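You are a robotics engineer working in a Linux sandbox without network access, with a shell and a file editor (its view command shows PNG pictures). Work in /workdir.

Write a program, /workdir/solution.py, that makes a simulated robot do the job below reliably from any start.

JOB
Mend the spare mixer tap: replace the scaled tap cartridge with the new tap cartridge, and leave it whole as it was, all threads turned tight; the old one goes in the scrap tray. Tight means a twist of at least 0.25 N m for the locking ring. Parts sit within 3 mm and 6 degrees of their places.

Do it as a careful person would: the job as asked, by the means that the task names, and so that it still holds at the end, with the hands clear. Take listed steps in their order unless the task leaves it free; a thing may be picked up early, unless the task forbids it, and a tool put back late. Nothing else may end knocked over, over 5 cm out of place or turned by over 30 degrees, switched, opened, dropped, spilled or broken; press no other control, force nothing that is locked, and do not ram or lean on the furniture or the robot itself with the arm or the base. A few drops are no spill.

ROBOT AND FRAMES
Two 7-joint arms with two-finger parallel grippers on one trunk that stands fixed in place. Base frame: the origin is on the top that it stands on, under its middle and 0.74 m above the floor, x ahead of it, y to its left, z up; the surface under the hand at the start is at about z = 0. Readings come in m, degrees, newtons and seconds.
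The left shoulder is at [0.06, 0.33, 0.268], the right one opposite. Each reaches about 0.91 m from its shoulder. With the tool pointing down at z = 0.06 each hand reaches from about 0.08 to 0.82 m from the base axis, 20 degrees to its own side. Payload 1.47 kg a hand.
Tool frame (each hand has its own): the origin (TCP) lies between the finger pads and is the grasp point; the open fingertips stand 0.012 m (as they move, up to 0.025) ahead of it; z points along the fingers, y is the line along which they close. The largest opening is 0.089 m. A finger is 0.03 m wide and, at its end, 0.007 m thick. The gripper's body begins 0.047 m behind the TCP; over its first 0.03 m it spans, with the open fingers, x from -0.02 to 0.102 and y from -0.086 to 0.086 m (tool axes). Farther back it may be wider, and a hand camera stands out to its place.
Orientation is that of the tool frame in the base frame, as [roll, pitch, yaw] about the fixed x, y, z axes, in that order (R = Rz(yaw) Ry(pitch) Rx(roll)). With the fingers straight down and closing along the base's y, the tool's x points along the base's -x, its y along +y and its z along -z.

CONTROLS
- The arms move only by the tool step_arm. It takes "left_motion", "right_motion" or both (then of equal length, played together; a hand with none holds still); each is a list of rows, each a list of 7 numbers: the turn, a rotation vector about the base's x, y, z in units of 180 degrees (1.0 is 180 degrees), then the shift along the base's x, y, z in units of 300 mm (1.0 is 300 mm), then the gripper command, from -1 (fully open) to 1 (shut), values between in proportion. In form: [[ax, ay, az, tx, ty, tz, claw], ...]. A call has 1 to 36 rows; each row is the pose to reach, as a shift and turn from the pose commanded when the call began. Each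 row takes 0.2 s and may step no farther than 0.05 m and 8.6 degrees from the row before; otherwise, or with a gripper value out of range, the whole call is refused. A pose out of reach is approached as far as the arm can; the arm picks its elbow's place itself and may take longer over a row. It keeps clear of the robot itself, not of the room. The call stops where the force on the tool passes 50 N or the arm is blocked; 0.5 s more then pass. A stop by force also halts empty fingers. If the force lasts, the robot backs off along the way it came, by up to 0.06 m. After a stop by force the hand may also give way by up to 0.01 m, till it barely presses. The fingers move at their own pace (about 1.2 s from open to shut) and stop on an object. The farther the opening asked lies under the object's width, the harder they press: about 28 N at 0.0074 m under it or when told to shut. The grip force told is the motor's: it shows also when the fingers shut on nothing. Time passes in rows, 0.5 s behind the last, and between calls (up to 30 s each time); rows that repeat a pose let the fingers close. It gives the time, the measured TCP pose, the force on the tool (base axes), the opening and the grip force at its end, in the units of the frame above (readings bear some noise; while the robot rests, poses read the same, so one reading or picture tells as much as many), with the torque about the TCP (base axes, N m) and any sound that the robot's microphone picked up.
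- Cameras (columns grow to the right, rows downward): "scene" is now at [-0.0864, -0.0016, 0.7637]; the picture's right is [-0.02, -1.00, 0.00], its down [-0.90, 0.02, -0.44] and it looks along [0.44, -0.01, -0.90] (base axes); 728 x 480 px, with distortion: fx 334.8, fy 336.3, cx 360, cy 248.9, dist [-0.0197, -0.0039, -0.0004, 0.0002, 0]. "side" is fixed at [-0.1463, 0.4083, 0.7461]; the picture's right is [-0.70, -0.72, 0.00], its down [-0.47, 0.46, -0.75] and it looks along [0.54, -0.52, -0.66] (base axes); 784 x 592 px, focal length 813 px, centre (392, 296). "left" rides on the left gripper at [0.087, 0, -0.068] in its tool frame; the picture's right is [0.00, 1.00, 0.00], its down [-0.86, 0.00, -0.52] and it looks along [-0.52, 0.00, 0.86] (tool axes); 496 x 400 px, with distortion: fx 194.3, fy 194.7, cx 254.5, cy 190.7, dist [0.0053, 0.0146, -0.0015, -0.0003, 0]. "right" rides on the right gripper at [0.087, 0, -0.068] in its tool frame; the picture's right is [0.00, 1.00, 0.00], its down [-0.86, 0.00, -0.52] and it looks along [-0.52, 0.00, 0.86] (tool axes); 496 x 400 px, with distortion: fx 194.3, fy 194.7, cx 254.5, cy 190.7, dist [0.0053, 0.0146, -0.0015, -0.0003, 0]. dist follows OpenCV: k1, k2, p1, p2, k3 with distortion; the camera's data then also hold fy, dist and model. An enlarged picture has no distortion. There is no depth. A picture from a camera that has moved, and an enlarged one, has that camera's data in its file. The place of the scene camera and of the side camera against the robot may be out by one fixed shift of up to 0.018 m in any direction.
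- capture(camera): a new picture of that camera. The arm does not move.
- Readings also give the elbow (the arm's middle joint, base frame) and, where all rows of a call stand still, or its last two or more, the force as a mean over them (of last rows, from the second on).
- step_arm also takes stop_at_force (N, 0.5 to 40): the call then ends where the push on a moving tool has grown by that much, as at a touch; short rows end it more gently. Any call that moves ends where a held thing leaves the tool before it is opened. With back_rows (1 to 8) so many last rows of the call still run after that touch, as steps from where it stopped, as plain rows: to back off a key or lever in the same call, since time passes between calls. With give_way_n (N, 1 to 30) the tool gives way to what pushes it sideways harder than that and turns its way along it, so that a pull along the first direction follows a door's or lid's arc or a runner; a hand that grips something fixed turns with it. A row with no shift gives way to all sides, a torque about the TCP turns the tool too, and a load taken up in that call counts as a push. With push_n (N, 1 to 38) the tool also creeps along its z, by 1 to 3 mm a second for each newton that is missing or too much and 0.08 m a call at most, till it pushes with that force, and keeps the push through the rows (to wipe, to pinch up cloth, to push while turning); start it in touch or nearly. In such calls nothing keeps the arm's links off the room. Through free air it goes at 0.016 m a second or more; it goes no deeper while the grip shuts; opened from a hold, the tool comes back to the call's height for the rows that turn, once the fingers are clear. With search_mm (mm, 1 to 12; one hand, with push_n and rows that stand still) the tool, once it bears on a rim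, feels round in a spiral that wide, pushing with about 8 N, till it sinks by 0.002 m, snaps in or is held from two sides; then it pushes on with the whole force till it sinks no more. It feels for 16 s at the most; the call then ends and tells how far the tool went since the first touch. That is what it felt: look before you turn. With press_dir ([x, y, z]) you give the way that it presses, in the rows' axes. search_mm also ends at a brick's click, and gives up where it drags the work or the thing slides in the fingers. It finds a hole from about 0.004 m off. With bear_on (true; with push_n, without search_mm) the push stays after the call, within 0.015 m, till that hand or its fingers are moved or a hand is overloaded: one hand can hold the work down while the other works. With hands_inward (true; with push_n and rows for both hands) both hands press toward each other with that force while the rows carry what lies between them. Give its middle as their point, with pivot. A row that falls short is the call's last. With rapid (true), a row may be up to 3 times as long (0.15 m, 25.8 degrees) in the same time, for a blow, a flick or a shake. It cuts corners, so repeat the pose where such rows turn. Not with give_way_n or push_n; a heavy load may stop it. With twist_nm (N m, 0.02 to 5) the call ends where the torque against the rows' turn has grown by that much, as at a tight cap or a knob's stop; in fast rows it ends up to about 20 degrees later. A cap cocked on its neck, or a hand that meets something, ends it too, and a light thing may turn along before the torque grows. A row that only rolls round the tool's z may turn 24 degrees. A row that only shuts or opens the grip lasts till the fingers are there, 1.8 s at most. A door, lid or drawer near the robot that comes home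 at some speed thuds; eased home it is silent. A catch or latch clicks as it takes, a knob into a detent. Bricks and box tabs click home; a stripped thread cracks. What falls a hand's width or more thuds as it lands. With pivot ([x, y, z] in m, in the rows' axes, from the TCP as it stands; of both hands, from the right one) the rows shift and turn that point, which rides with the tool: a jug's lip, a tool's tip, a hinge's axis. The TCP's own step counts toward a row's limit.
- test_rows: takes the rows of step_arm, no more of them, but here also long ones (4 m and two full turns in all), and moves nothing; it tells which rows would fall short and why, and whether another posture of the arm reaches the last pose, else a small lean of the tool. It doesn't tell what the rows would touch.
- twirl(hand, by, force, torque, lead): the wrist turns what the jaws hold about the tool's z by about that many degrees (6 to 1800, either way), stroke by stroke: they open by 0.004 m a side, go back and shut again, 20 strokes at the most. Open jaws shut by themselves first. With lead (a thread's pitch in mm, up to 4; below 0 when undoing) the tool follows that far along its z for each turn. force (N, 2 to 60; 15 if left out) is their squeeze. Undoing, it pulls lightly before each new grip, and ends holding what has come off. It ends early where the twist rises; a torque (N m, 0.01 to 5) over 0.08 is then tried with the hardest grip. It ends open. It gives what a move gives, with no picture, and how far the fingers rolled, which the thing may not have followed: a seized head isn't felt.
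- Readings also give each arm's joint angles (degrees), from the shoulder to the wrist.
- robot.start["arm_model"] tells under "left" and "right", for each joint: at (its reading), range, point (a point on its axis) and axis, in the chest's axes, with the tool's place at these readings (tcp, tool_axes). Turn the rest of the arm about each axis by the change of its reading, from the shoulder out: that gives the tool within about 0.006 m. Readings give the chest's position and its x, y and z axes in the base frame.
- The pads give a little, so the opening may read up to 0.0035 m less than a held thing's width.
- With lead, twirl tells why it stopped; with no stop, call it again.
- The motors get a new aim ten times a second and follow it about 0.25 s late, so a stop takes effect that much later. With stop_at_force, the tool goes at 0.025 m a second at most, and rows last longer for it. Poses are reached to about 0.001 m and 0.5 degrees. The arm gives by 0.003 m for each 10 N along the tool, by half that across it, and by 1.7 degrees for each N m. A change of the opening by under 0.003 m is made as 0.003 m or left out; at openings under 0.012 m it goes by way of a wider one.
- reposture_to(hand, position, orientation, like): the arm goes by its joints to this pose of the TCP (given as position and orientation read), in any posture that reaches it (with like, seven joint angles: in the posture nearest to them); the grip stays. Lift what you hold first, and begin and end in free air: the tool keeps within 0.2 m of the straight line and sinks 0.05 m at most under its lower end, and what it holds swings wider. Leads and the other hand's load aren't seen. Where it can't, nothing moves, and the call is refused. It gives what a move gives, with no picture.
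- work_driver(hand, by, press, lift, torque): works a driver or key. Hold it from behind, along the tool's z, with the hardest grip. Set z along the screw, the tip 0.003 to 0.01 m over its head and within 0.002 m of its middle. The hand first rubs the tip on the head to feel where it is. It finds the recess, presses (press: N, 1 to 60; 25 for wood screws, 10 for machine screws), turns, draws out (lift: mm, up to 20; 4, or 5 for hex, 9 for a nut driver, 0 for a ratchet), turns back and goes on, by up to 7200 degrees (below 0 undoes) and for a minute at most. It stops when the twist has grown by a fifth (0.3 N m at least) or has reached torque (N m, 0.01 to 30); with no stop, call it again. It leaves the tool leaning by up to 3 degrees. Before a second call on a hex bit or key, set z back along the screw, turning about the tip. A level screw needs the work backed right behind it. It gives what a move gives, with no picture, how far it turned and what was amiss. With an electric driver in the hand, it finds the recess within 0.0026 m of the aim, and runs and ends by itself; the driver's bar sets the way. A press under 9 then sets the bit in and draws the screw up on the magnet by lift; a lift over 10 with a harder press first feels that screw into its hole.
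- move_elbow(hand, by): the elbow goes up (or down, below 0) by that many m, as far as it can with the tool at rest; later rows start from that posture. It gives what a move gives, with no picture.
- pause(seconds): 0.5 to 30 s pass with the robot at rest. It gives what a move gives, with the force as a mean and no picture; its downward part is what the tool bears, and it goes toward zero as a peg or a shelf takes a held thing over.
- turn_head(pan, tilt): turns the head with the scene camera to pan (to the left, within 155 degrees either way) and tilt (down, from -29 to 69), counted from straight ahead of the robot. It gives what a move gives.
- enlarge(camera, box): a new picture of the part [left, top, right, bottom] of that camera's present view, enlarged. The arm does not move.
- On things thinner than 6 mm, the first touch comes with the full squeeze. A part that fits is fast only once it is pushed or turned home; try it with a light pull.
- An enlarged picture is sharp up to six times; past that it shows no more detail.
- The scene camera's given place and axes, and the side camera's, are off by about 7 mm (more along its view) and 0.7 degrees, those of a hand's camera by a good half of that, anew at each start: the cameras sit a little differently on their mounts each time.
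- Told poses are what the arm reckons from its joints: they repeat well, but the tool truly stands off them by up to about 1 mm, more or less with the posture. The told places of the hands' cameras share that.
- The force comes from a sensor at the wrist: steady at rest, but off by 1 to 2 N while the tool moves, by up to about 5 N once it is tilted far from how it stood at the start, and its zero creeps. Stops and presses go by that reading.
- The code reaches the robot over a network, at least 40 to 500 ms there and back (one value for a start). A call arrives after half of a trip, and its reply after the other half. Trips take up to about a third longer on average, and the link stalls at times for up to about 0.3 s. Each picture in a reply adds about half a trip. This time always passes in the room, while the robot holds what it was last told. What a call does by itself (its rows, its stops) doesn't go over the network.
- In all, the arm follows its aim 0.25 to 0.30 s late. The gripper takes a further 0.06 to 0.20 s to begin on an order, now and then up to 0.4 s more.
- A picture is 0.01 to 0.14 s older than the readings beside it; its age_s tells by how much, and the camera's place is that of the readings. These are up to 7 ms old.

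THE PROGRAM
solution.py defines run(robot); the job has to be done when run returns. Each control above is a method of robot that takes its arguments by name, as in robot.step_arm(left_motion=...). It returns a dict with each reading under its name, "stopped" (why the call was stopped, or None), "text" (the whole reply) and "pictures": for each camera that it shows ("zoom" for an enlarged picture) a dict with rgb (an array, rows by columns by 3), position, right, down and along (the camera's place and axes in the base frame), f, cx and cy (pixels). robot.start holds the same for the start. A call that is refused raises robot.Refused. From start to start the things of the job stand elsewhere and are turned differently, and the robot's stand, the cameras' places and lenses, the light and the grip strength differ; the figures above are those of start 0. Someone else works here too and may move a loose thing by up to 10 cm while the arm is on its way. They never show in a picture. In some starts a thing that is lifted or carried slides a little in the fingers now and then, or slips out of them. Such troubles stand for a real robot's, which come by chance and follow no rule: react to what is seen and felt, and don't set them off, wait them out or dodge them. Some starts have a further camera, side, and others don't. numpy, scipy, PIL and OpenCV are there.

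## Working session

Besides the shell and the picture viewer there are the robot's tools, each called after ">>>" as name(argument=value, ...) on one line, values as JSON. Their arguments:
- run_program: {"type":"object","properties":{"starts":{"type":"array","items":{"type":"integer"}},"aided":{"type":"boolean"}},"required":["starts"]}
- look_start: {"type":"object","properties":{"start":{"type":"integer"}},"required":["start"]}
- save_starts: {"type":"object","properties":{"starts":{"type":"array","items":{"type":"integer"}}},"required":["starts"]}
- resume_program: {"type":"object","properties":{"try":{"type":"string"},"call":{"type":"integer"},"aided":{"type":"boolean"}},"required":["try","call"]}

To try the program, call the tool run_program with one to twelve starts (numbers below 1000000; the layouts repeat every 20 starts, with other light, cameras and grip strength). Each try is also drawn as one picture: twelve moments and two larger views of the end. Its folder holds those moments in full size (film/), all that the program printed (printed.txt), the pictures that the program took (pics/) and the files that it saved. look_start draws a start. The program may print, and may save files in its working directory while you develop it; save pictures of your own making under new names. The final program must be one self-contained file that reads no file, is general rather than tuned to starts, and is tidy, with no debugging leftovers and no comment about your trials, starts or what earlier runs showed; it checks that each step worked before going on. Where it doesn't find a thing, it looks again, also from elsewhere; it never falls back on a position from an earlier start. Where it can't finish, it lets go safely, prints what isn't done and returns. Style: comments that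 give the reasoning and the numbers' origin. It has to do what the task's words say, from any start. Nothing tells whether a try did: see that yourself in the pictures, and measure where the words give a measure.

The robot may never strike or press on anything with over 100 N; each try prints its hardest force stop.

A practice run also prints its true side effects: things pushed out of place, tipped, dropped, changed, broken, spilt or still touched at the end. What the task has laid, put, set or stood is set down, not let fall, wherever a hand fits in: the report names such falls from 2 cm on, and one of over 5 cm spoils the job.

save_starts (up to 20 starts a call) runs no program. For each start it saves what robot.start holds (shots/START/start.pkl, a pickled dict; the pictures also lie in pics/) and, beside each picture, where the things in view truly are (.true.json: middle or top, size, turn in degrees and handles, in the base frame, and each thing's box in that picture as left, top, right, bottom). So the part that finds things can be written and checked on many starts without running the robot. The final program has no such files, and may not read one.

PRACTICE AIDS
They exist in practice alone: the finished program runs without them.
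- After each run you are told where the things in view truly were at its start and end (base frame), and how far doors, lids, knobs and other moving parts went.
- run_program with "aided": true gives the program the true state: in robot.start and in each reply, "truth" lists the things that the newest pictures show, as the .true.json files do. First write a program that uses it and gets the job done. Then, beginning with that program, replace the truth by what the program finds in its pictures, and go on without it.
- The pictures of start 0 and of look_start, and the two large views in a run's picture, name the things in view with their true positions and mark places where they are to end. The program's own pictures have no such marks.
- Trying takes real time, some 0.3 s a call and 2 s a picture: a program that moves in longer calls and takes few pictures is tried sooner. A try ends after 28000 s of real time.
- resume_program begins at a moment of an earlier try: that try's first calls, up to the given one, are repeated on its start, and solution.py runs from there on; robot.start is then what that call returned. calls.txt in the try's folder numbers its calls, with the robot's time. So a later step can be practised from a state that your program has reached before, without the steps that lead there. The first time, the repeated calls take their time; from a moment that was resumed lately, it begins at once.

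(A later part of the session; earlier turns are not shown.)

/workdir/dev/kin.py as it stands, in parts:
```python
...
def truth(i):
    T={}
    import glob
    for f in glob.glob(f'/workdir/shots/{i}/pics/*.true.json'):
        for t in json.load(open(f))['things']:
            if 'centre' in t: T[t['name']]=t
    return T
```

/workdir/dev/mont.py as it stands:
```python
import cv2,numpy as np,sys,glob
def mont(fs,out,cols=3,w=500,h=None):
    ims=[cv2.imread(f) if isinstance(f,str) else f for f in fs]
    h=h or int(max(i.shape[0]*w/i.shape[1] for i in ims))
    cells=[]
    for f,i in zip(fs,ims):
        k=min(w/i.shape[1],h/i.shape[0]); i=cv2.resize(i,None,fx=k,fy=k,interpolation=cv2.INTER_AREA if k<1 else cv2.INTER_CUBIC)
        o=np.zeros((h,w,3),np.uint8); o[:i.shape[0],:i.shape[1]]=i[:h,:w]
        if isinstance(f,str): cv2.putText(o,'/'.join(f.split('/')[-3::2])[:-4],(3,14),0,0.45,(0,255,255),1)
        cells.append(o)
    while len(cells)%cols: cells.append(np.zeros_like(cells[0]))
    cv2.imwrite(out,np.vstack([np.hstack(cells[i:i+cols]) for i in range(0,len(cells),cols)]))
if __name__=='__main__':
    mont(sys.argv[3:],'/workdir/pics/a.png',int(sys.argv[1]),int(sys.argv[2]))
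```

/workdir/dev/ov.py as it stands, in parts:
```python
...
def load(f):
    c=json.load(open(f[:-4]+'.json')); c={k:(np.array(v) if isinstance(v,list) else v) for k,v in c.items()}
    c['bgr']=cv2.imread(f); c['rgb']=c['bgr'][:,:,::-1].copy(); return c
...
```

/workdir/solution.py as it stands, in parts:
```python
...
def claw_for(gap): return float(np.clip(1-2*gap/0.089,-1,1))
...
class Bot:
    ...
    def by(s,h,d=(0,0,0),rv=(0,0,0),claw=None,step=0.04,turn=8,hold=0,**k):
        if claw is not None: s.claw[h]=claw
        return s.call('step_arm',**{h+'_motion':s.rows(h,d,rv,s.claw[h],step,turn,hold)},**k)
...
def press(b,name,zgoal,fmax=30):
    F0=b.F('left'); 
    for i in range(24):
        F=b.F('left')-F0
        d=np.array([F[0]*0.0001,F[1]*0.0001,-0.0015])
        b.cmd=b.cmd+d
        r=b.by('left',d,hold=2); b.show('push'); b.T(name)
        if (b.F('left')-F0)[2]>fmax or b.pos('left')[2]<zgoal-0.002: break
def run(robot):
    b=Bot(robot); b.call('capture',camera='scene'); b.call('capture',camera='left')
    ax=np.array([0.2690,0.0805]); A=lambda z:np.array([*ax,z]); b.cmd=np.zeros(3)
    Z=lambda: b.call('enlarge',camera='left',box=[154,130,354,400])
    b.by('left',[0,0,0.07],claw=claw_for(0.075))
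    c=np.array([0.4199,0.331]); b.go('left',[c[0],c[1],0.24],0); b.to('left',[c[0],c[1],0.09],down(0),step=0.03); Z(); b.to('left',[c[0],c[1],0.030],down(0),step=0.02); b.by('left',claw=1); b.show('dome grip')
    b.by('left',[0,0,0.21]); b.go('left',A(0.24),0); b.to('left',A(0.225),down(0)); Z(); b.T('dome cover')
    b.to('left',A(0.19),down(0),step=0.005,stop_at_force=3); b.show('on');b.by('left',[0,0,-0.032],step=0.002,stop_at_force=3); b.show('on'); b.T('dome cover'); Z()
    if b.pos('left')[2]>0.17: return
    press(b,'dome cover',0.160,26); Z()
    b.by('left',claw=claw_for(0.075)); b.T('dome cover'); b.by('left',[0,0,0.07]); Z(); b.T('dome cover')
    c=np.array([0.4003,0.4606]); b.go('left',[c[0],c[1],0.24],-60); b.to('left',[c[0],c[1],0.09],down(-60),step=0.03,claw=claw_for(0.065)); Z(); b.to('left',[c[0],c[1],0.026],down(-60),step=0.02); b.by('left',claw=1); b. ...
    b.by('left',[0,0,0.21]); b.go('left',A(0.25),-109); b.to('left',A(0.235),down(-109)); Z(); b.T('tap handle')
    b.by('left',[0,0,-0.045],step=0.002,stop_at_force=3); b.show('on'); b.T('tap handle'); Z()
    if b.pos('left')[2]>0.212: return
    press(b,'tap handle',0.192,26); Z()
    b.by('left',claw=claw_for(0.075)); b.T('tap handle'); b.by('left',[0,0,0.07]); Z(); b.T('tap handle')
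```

View /workdir/pics/a.png

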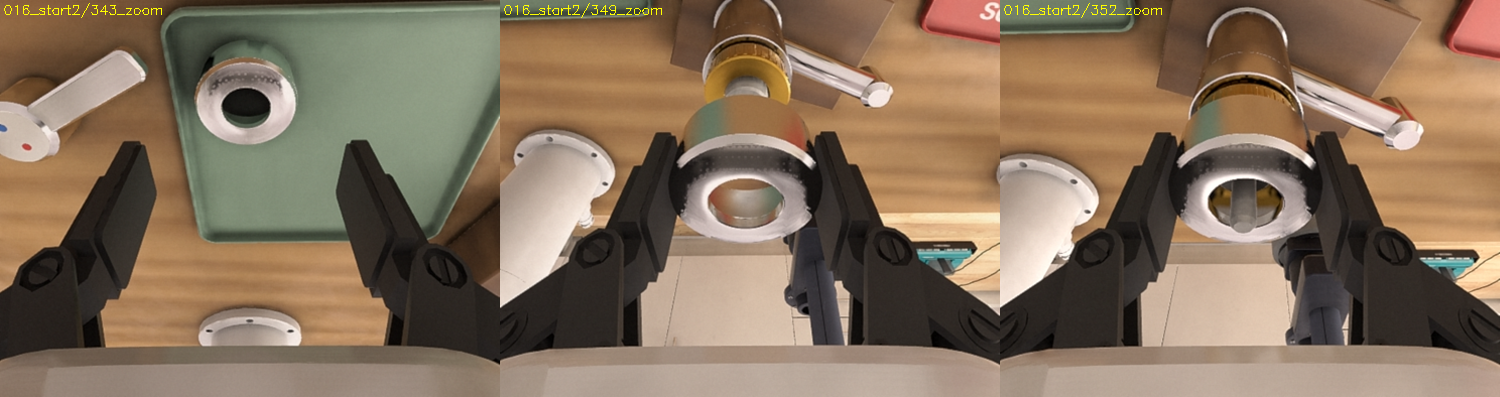

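```bash
cd /workdir; tail -n 2 runs/016_start2/calls.txt; python3 - <<'E'
s=open('solution.py').read()
i=s.index("    b.by('left',[0,0,0.07],claw=claw_for(0.075))"); j=s.index("    press(b,'dome cover'")
s=s[:i]+s[j:]
open('solution.py','w').write(s)
E
tail -n 14 solution.py
```

```text
295 590.3 s step_arm
296 590.5 s enlarge
        r=b.by('left',d,hold=2); b.show('push'); b.T(name)
        if (b.F('left')-F0)[2]>fmax or b.pos('left')[2]<zgoal-0.002: break
def run(robot):
    b=Bot(robot); b.call('capture',camera='scene'); b.call('capture',camera='left')
    ax=np.array([0.2690,0.0805]); A=lambda z:np.array([*ax,z]); b.cmd=np.zeros(3)
    Z=lambda: b.call('enlarge',camera='left',box=[154,130,354,400])
    press(b,'dome cover',0.160,26); Z()
    b.by('left',claw=claw_for(0.075)); b.T('dome cover'); b.by('left',[0,0,0.07]); Z(); b.T('dome cover')
    c=np.array([0.4003,0.4606]); b.go('left',[c[0],c[1],0.24],-60); b.to('left',[c[0],c[1],0.09],down(-60),step=0.03,claw=claw_for(0.065)); Z(); b.to('left',[c[0],c[1],0.026],down(-60),step=0.02); b.by('left',claw=1); b.show('handle grip')
    b.by('left',[0,0,0.21]); b.go('left',A(0.25),-109); b.to('left',A(0.235),down(-109)); Z(); b.T('tap handle')
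    b.by('left',[0,0,-0.045],step=0.002,stop_at_force=3); b.show('on'); b.T('tap handle'); Z()
    if b.pos('left')[2]>0.212: return
    press(b,'tap handle',0.192,26); Z()
    b.by('left',claw=claw_for(0.075)); b.T('tap handle'); b.by('left',[0,0,0.07]); Z(); b.T('tap handle')
```

>>> resume_program(try="016_start2", call=296, aided=true)

```text
start 2: the program ran to its end; ended at 683 s after 64 calls; force stops 0; side effects: none; picture: runs/017_start2/film.png
truly, at the start (base frame, m): spare mixer tap middle [0.26, 0.052, 0.074], turned -109.0 degrees; new tap cartridge middle [0.424, 0.22, 0.042], turned -89.0 degrees; dome cover middle [0.269, 0.08, 0.148], turned -109.0 degrees; tap handle middle [0.259, 0.048, 0.182], turned -109.0 degrees; scrap tray top [0.334, -0.206, 0.004], turned -100.0 degrees; leaflet middle [0.61, 0.047, 0.133], turned -86.0 degrees; scrap tray middle [0.334, -0.206, 0.006], turned -100.0 degrees; parts tray middle [0.368, 0.274, 0.006], turned -89.0 degrees
truly, at the end (base frame, m): spare mixer tap middle [0.259, 0.052, 0.074], turned -109.0 degrees; new tap cartridge middle [0.269, 0.081, 0.15], turned -69.0 degrees; locking ring middle [0.269, 0.08, 0.146], turned -100.0 degrees; dome cover middle [0.269, 0.08, 0.149], turned -108.0 degrees; tap handle middle [0.258, 0.049, 0.182], turned -109.0 degrees; scaled tap cartridge middle [0.334, -0.18, 0.042], turned -169.0 degrees; scrap tray top [0.334, -0.206, 0.004], turned -100.0 degrees; parts tray middle [0.368, 0.274, 0.006], turned -89.0 degrees; scrap tray middle [0.334, -0.206, 0.006], turned -100.0 degrees; leaflet middle [0.61, 0.047, 0.133], turned -86.0 degrees
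```

```bash
cd /workdir; cut -c1-150 runs/017_start2/log.txt | sed 's/ o=\[[^]]*\]//; s/     truth//' | paste -sd' ' | sed 's/ \([0-9]* [a-z]* t=\)/\n\1/g' | cut -c1-230; python3 dev/mont.py 3 500 $(ls runs/017_start2/pics/*zoom.png | tail -n 7)
```

```text
   # 1 capture ['taken']    # 2 capture ['taken']
3 push t=592.8 l p=[0.2689, 0.0807, 0.1773] F=[0.4, 1.4, 0.1] T=[-0.21, 0.08, -0.03] gap=0.0548 gf=26.8  dome cover [0.27, 0.08, 0.165] -109.0 0 [0.151, 0.179]
4 push t=594.2 l p=[0.2691, 0.0807, 0.1763] F=[0.5, 1.4, 0.2] T=[-0.21, 0.11, -0.03] gap=0.0548 gf=27.0  dome cover [0.27, 0.08, 0.164] -109.0 0 [0.15, 0.178]
5 push t=595.6 l p=[0.269, 0.0808, 0.1743] F=[0.5, 1.3, 0.3] T=[-0.19, 0.09, -0.02] gap=0.0548 gf=27.1  dome cover [0.27, 0.08, 0.162] -109.0 1 [0.148, 0.176]
6 push t=597.0 l p=[0.2688, 0.0808, 0.173] F=[0.7, 1.1, 0.4] T=[-0.17, 0.14, -0.02] gap=0.0548 gf=27.0  dome cover [0.27, 0.08, 0.161] -109.0 1 [0.146, 0.175]
7 push t=598.4 l p=[0.269, 0.0807, 0.1717] F=[0.5, 1.2, 0.6] T=[-0.19, 0.1, -0.03] gap=0.0548 gf=27.2  dome cover [0.27, 0.08, 0.159] -109.0 1 [0.145, 0.174]
8 push t=599.9 l p=[0.269, 0.0806, 0.1694] F=[0.7, 1.3, 0.4] T=[-0.2, 0.14, -0.04] gap=0.0548 gf=27.1  dome cover [0.27, 0.08, 0.157] -109.0 1 [0.143, 0.171]
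9 push t=601.2 l p=[0.2688, 0.0806, 0.1682] F=[0.6, 1.2, 0.3] T=[-0.19, 0.12, -0.03] gap=0.0548 gf=27.0  dome cover [0.27, 0.08, 0.156] -109.0 1 [0.142, 0.17]
10 push t=602.6 l p=[0.2689, 0.0806, 0.167] F=[0.9, 1.2, 0.2] T=[-0.18, 0.15, -0.03] gap=0.0548 gf=27.0  dome cover [0.27, 0.08, 0.155] -109.0 1 [0.14, 0.169]
11 push t=604.0 l p=[0.2689, 0.0806, 0.167] F=[-1.1, 3.1, 5.3] T=[-0.11, 0.18, -0.03] gap=0.0548 gf=27.4  dome cover [0.27, 0.08, 0.155] -109.0 1 [0.14, 0.169]
12 push t=605.5 l p=[0.2688, 0.0807, 0.1634] F=[0.8, 1.5, 0.4] T=[-0.23, 0.18, -0.02] gap=0.0548 gf=26.9  dome cover [0.269, 0.08, 0.151] -109.0 1 [0.137, 0.165]
13 push t=606.9 l p=[0.2687, 0.0808, 0.1622] F=[0.9, 1.3, 0.4] T=[-0.2, 0.16, -0.02] gap=0.0548 gf=26.8  dome cover [0.269, 0.08, 0.15] -109.0 1 [0.136, 0.164]
14 push t=608.3 l p=[0.2686, 0.0805, 0.1615] F=[-0.1, 1.5, 2.5] T=[-0.22, 0.08, -0.03] gap=0.0548 gf=26.9  dome cover [0.269, 0.08, 0.149] -109.0 0 [0.135, 0.164]
15 push t=609.7 l p=[0.2686, 0.0805, 0.1614] F=[-1.0, 2.6, 5.7] T=[-0.18, 0.08, -0.03] gap=0.0548 gf=27.1  dome cover [0.269, 0.08, 0.149] -109.0 0 [0.135, 0.163]
16 push t=611.0 l p=[0.2686, 0.0805, 0.1613] F=[-3.1, 4.8, 10.5] T=[-0.16, 0.08, -0.03] gap=0.0548 gf=26.9  dome cover [0.269, 0.08, 0.149] -109.0 0 [0.135, 0.163]
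17 push t=612.4 l p=[0.2687, 0.0805, 0.1612] F=[-4.0, 3.4, 12.2] T=[-0.17, 0.13, -0.02] gap=0.0548 gf=27.2  dome cover [0.27, 0.08, 0.149] -109.0 0 [0.135, 0.163]
18 push t=613.8 l p=[0.2686, 0.0805, 0.1612] F=[-2.4, 3.8, 13.5] T=[-0.15, 0.14, -0.03] gap=0.0548 gf=26.6  dome cover [0.27, 0.08, 0.149] -109.0 0 [0.135, 0.163]
19 push t=615.2 l p=[0.2686, 0.0804, 0.1611] F=[-4.0, 5.7, 18.1] T=[-0.11, 0.17, -0.03] gap=0.0548 gf=27.0  dome cover [0.27, 0.08, 0.149] -109.0 0 [0.135, 0.163]
20 push t=616.7 l p=[0.2686, 0.0803, 0.161] F=[-2.2, 6.0, 18.9] T=[-0.08, 0.13, -0.03] gap=0.0548 gf=27.3  dome cover [0.269, 0.08, 0.149] -109.0 0 [0.135, 0.163]
21 push t=618.0 l p=[0.2689, 0.0805, 0.1599] F=[-2.1, 4.4, 18.9] T=[-0.15, 0.12, -0.04] gap=0.0548 gf=27.1  dome cover [0.269, 0.08, 0.149] -109.0 0 [0.135, 0.163]
22 push t=619.5 l p=[0.2687, 0.0804, 0.1583] F=[0.1, 4.7, 19.6] T=[-0.15, 0.13, -0.05] gap=0.0548 gf=26.8  dome cover [0.269, 0.08, 0.149] -108.0 0 [0.135, 0.163]
23 push t=620.8 l p=[0.2688, 0.0806, 0.1575] F=[-0.2, 2.7, 19.8] T=[-0.15, 0.12, -0.04] gap=0.0548 gf=27.4  dome cover [0.269, 0.08, 0.149] -108.0 0 [0.135, 0.163]  dome cover [0.269, 0.08, 0.149] -108.0 0 [0.135, 0.163]  dome cov
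37 on t=647.0 l p=[0.2684, 0.0797, 0.2096] F=[0.5, 1.8, 0.6] T=[-0.16, 0.12, -0.04] gap=0.0436 gf=27.6  tap handle [0.258, 0.049, 0.2] -109.0 0 [0.184, 0.215]
39 push t=648.7 l p=[0.2684, 0.0796, 0.2079] F=[0.7, 1.3, -0.3] T=[-0.19, 0.13, -0.04] gap=0.0436 gf=27.3  tap handle [0.258, 0.049, 0.198] -109.0 0 [0.182, 0.214]
40 push t=650.1 l p=[0.2683, 0.0799, 0.2065] F=[0.6, 1.2, -0.2] T=[-0.18, 0.11, -0.04] gap=0.0436 gf=27.0  tap handle [0.258, 0.049, 0.197] -109.0 0 [0.181, 0.212]
41 push t=651.5 l p=[0.2685, 0.08, 0.2051] F=[0.8, 1.6, -0.3] T=[-0.22, 0.13, -0.04] gap=0.0436 gf=27.8  tap handle [0.258, 0.049, 0.195] -109.0 0 [0.18, 0.211]
42 push t=653.0 l p=[0.2685, 0.0798, 0.2039] F=[0.7, 1.4, -0.2] T=[-0.19, 0.12, -0.04] gap=0.0436 gf=27.3  tap handle [0.258, 0.049, 0.194] -109.0 0 [0.178, 0.209]
43 push t=654.3 l p=[0.2684, 0.0801, 0.2025] F=[0.6, 1.4, -0.2] T=[-0.2, 0.11, -0.04] gap=0.0436 gf=26.7  tap handle [0.258, 0.049, 0.193] -109.0 0 [0.177, 0.208]
44 push t=655.7 l p=[0.2683, 0.08, 0.2007] F=[0.9, 1.5, -0.3] T=[-0.21, 0.14, -0.03] gap=0.0436 gf=26.8  tap handle [0.258, 0.049, 0.191] -109.0 0 [0.175, 0.206]
45 push t=657.1 l p=[0.2683, 0.0801, 0.1991] F=[1.1, 1.2, -0.3] T=[-0.17, 0.17, -0.03] gap=0.0436 gf=27.7  tap handle [0.258, 0.049, 0.189] -109.0 0 [0.174, 0.205]
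46 push t=658.5 l p=[0.2682, 0.0802, 0.198] F=[0.8, 1.3, -0.3] T=[-0.19, 0.13, -0.03] gap=0.0436 gf=27.3  tap handle [0.258, 0.049, 0.188] -109.0 0 [0.172, 0.203]
47 push t=659.9 l p=[0.2684, 0.0797, 0.1965] F=[1.2, 3.9, -0.1] T=[-0.19, 0.11, -0.02] gap=0.0436 gf=27.5  tap handle [0.258, 0.049, 0.186] -109.0 0 [0.171, 0.202]
48 push t=661.3 l p=[0.2684, 0.0799, 0.195] F=[0.9, 1.5, -0.4] T=[-0.2, 0.12, -0.04] gap=0.0436 gf=27.5  tap handle [0.258, 0.049, 0.185] -109.0 0 [0.169, 0.2]
49 push t=662.7 l p=[0.2684, 0.0798, 0.1935] F=[0.8, 1.2, -0.3] T=[-0.2, 0.1, -0.04] gap=0.0436 gf=26.7  tap handle [0.258, 0.049, 0.183] -109.0 0 [0.168, 0.199]
50 push t=664.1 l p=[0.2685, 0.0798, 0.193] F=[1.1, 2.0, 2.9] T=[-0.22, 0.16, -0.03] gap=0.0436 gf=27.8  tap handle [0.258, 0.049, 0.183] -109.0 0 [0.167, 0.198]
51 push t=665.5 l p=[0.2685, 0.0798, 0.1929] F=[-0.1, 2.8, 5.7] T=[-0.16, 0.16, -0.03] gap=0.0436 gf=27.5  tap handle [0.258, 0.049, 0.183] -109.0 0 [0.167, 0.198]
52 push t=666.9 l p=[0.2687, 0.0798, 0.1929] F=[-1.1, 4.6, 9.6] T=[-0.13, 0.2, -0.03] gap=0.0436 gf=27.3  tap handle [0.258, 0.049, 0.183] -109.0 0 [0.167, 0.198]
53 push t=668.2 l p=[0.2687, 0.0798, 0.1928] F=[0.4, 5.3, 11.3] T=[-0.12, 0.25, -0.04] gap=0.0436 gf=27.7  tap handle [0.258, 0.049, 0.183] -109.0 0 [0.167, 0.198]
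54 push t=669.6 l p=[0.2687, 0.0798, 0.1928] F=[-1.2, 4.3, 14.7] T=[-0.07, 0.3, -0.03] gap=0.0436 gf=27.7  tap handle [0.258, 0.049, 0.183] -109.0 0 [0.167, 0.198]
55 push t=671.0 l p=[0.2687, 0.0798, 0.1928] F=[-1.9, 5.2, 16.8] T=[-0.07, 0.33, -0.03] gap=0.0436 gf=27.3  tap handle [0.258, 0.049, 0.183] -109.0 0 [0.167, 0.198]
56 push t=672.4 l p=[0.2687, 0.0797, 0.1927] F=[-2.9, 6.3, 19.2] T=[-0.07, 0.32, -0.03] gap=0.0436 gf=28.1  tap handle [0.258, 0.049, 0.183] -109.0 0 [0.167, 0.198]    # 57 step_arm ['heard: snap']
57 push t=673.8 l p=[0.2688, 0.0797, 0.1918] F=[-1.3, 4.0, 19.6] T=[-0.13, 0.26, -0.02] gap=0.0436 gf=27.7  tap handle [0.258, 0.049, 0.182] -109.0 0 [0.166, 0.197]
58 push t=675.2 l p=[0.2688, 0.0797, 0.1917] F=[-1.8, 5.5, 21.7] T=[-0.15, 0.27, -0.03] gap=0.0436 gf=27.4  tap handle [0.258, 0.049, 0.182] -109.0 0 [0.166, 0.197]
59 push t=676.6 l p=[0.2689, 0.0797, 0.1916] F=[-3.2, 7.1, 25.7] T=[-0.15, 0.22, -0.02] gap=0.0436 gf=28.0  tap handle [0.258, 0.049, 0.182] -109.0 0 [0.166, 0.197]
60 push t=678.1 l p=[0.2689, 0.0797, 0.1915] F=[-4.2, 5.0, 26.7] T=[-0.14, 0.21, -0.01] gap=0.0436 gf=27.5  tap handle [0.258, 0.049, 0.182] -109.0 0 [0.166, 0.197]  tap handle [0.258, 0.049, 0.182] -109.0 0 [0.166, 0.197]  tap ha
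```

View /workdir/pics/a.png

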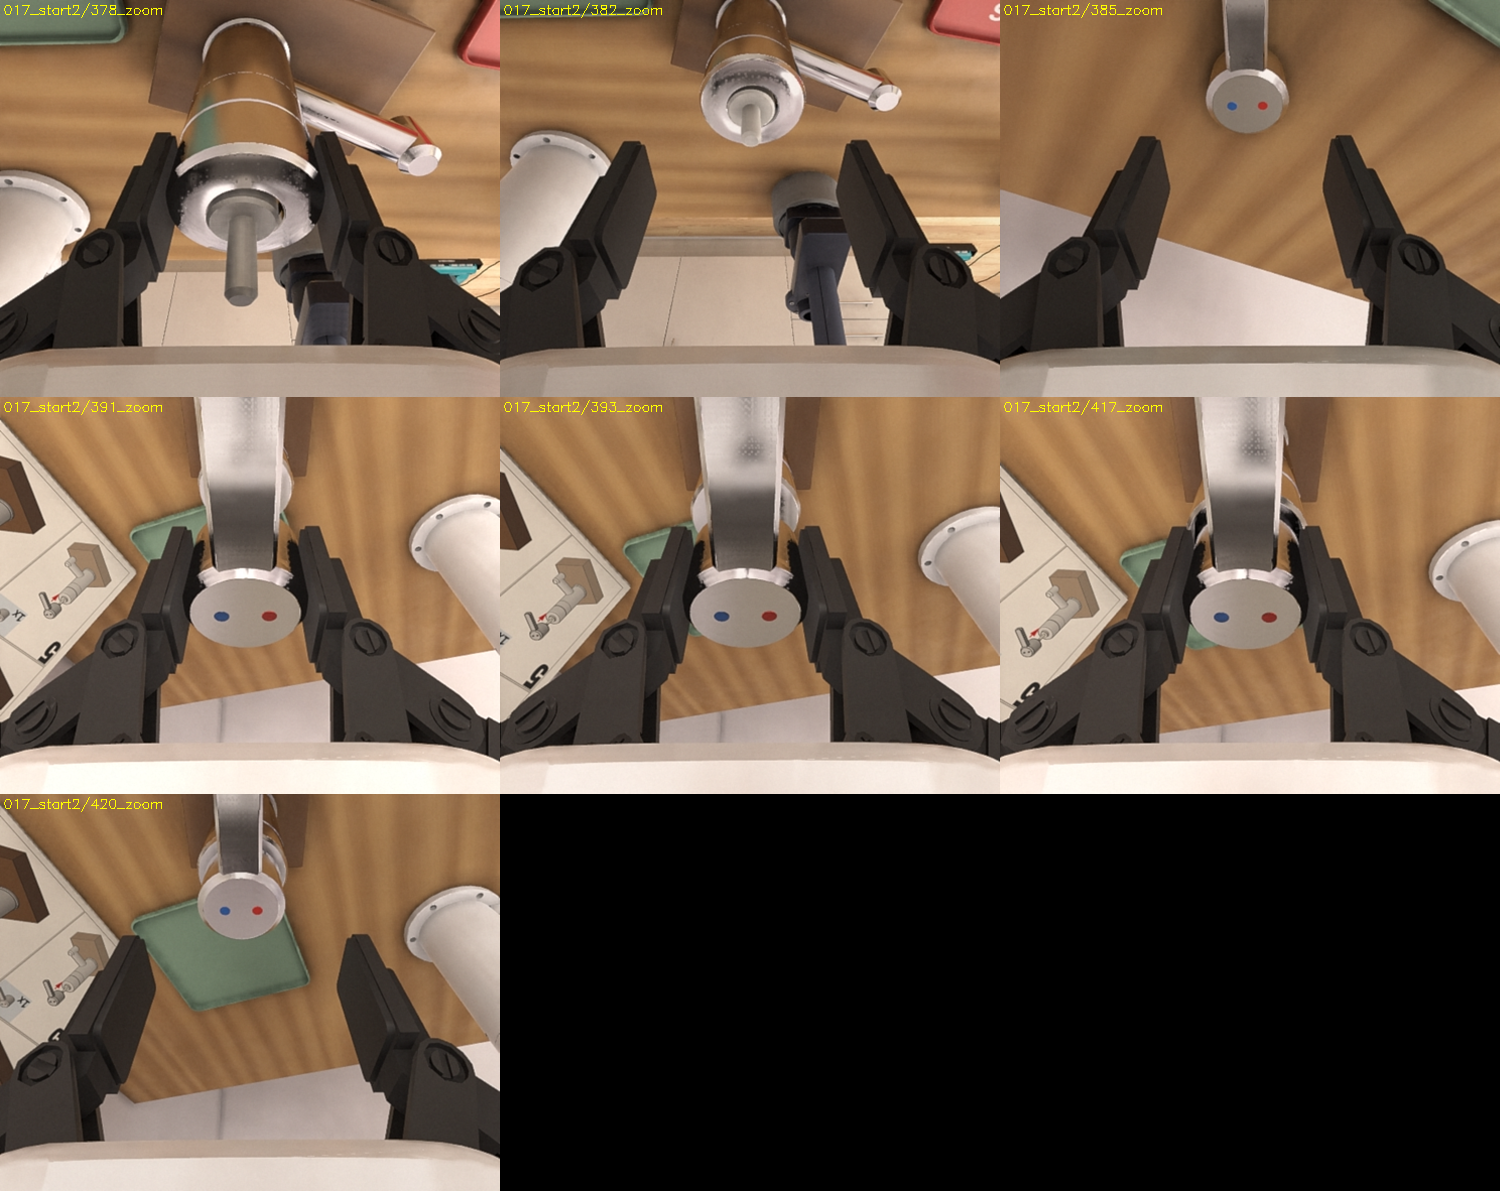

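```bash
cd /workdir; python3 - <<'E'
import pickle,numpy as np,sys
sys.path.insert(0,'dev')
from kin import *
st=pickle.load(open('shots/0/start.pkl','rb'))
print(st.keys())
print(st['arm_model']['left']['range'])
print(st['arm_model']['right']['range'])
print({k:(v.shape if hasattr(v,'shape') else v) for k,v in st['pictures']['left'].items()})
for i in range(20):
    T=truth(i); t=T['spare mixer tap']; y=t['yaw']; ax=np.array(t['centre'][:2])-0.03*np.array([np.cos(np.radians(y)),np.sin(np.radians(y))])
    arm=np.degrees(np.arctan2(ax[1]-0.33,ax[0]-0.06))
    g=lambda n:(T[n]['centre'][:2],T[n]['yaw']) if n in T else None
    print(i,np.round(ax,3),y,'j7 opp',round(y+180-arm),'rL',round(np.hypot(ax[0]-.06,ax[1]-.33),3),'tray',g('parts tray'),'cart',g('new tap cartridge'),'leaf',g('leaflet'),'scrap',g('scrap tray'))
E
```

```text
dict_keys(['stopped', 'text', 'time_s', 'left_position', 'left_orientation', 'left_contact_force', 'left_wrist_torque', 'left_finger_gap', 'left_finger_force', 'left_joint angles', 'left_elbow', 'right_position', 'right_orientation', 'right_contact_force', 'right_wrist_torque', 'right_finger_gap', 'right_finger_force', 'right_joint angles', 'right_elbow', 'chest position', 'chest axes', 'head pan, tilt', 'pictures', 'arm_model'])
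[[-175.0, 175.0], [-116.0, 118.0], [-175.0, 175.0], [-3.0, 181.0], [-175.0, 175.0], [-95.0, 178.0], [-175.0, 175.0]]
[[-175.0, 175.0], [-116.0, 118.0], [-175.0, 175.0], [-3.0, 181.0], [-175.0, 175.0], [-95.0, 178.0], [-175.0, 175.0]]
{'position': (3,), 'right': (3,), 'down': (3,), 'along': (3,), 'f': 194.3, 'cx': 254.5, 'cy': 190.7, 'fy': 194.7, 'dist': (5,), 'model': 'radial', 'age_s': 0.024, 'rgb': (400, 496, 3)}
0 [0.246 0.087] -90.0 j7 opp 143 rL 0.306 tray ([0.286, 0.28], -92.0) cart ([0.339, 0.224], -92.0) leaf ([0.548, 0.03], -81.0) scrap ([0.278, -0.184], -87.0)
1 [0.302 0.13 ] -110.0 j7 opp 110 rL 0.314 tray None cart ([0.399, 0.294], -99.0) leaf ([0.596, 0.117], -90.0) scrap None
2 [0.27 0.08] -109.0 j7 opp 121 rL 0.326 tray ([0.368, 0.274], -89.0) cart ([0.424, 0.22], -89.0) leaf ([0.61, 0.047], -86.0) scrap ([0.334, -0.206], -100.0)
3 [0.318 0.181] -83.0 j7 opp 127 rL 0.298 tray None cart ([0.315, 0.37], -85.0) leaf ([0.514, 0.119], -92.0) scrap None
4 [0.312 0.021] -84.0 j7 opp 147 rL 0.399 tray ([0.259, 0.254], -80.0) cart ([0.323, 0.209], -80.0) leaf ([0.515, 0.048], -85.0) scrap ([0.258, -0.227], -88.0)
5 [0.264 0.072] -96.0 j7 opp 136 rL 0.329 tray ([0.311, 0.281], -77.0) cart ([0.377, 0.239], -77.0) leaf ([0.568, 0.146], -87.0) scrap ([0.309, -0.178], -94.0)
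6 [0.407 0.12 ] -92.0 j7 opp 119 rL 0.406 tray ([0.337, 0.316], -92.0) cart ([0.39, 0.26], -92.0) leaf ([0.597, 0.145], -89.0) scrap ([0.33, -0.172], -111.0)
7 [ 0.301 -0.03 ] -96.0 j7 opp 140 rL 0.433 tray ([0.329, 0.171], -91.0) cart ([0.383, 0.115], -91.0) leaf ([0.598, 0.001], -86.0) scrap ([0.344, -0.321], -109.0)
8 [0.256 0.083] -77.0 j7 opp 155 rL 0.315 tray ([0.331, 0.284], -88.0) cart ([0.388, 0.231], -88.0) leaf ([0.613, 0.121], -94.0) scrap ([0.358, -0.222], -95.0)
9 [0.298 0.07 ] -76.0 j7 opp 152 rL 0.352 tray ([0.318, 0.314], -80.0) cart ([0.382, 0.27], -80.0) leaf ([0.563, -0.001], -93.0) scrap ([0.292, -0.204], -85.0)
10 [ 0.351 -0.035] -90.0 j7 opp 141 rL 0.467 tray ([0.28, 0.184], -97.0) cart ([0.328, 0.123], -97.0) leaf ([0.539, -0.126], -89.0) scrap ([0.296, -0.281], -96.0)
11 [0.177 0.085] -107.0 j7 opp 138 rL 0.272 tray ([0.281, 0.283], -93.0) cart ([0.333, 0.225], -93.0) leaf ([0.549, -0.033], -82.0) scrap ([0.28, -0.212], -99.0)
12 [0.177 0.09 ] -97.0 j7 opp 147 rL 0.267 tray ([0.301, 0.273], -89.0) cart ([0.357, 0.219], -89.0) leaf ([0.544, 0.043], -82.0) scrap ([0.278, -0.205], -88.0)
13 [0.241 0.032] -104.0 j7 opp 135 rL 0.349 tray ([0.378, 0.255], -96.0) cart ([0.427, 0.195], -96.0) leaf ([0.606, -0.1], -96.0) scrap ([0.37, -0.26], -88.0)
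14 [0.312 0.012] -41.0 j7 opp 191 rL 0.406 tray ([0.33, 0.245], -97.0) cart ([0.378, 0.184], -97.0) leaf ([0.566, -0.036], -92.0) scrap ([0.295, -0.245], -91.0)
15 [0.191 0.089] -89.0 j7 opp 152 rL 0.275 tray ([0.354, 0.295], -84.0) cart ([0.414, 0.246], -84.0) leaf ([0.605, -0.009], -84.0) scrap ([0.33, -0.183], -93.0)
16 [0.329 0.086] -85.0 j7 opp 137 rL 0.364 tray ([0.357, 0.303], -81.0) cart ([0.42, 0.257], -81.0) leaf ([0.589, 0.062], -90.0) scrap ([0.353, -0.218], -101.0)
17 [ 0.277 -0.026] -100.0 j7 opp 139 rL 0.417 tray ([0.304, 0.223], -98.0) cart ([0.351, 0.161], -98.0) leaf ([0.562, -0.142], -92.0) scrap ([0.303, -0.32], -63.0)
18 [0.264 0.093] -85.0 j7 opp 144 rL 0.313 tray ([0.353, 0.305], -89.0) cart ([0.408, 0.251], -89.0) leaf ([0.599, -0.014], -97.0) scrap ([0.335, -0.161], -94.0)
19 [0.265 0.068] -87.0 j7 opp 145 rL 0.333 tray ([0.352, 0.285], -80.0) cart ([0.415, 0.24], -80.0) leaf ([0.602, 0.029], -84.0) scrap ([0.35, -0.196], -84.0)
```

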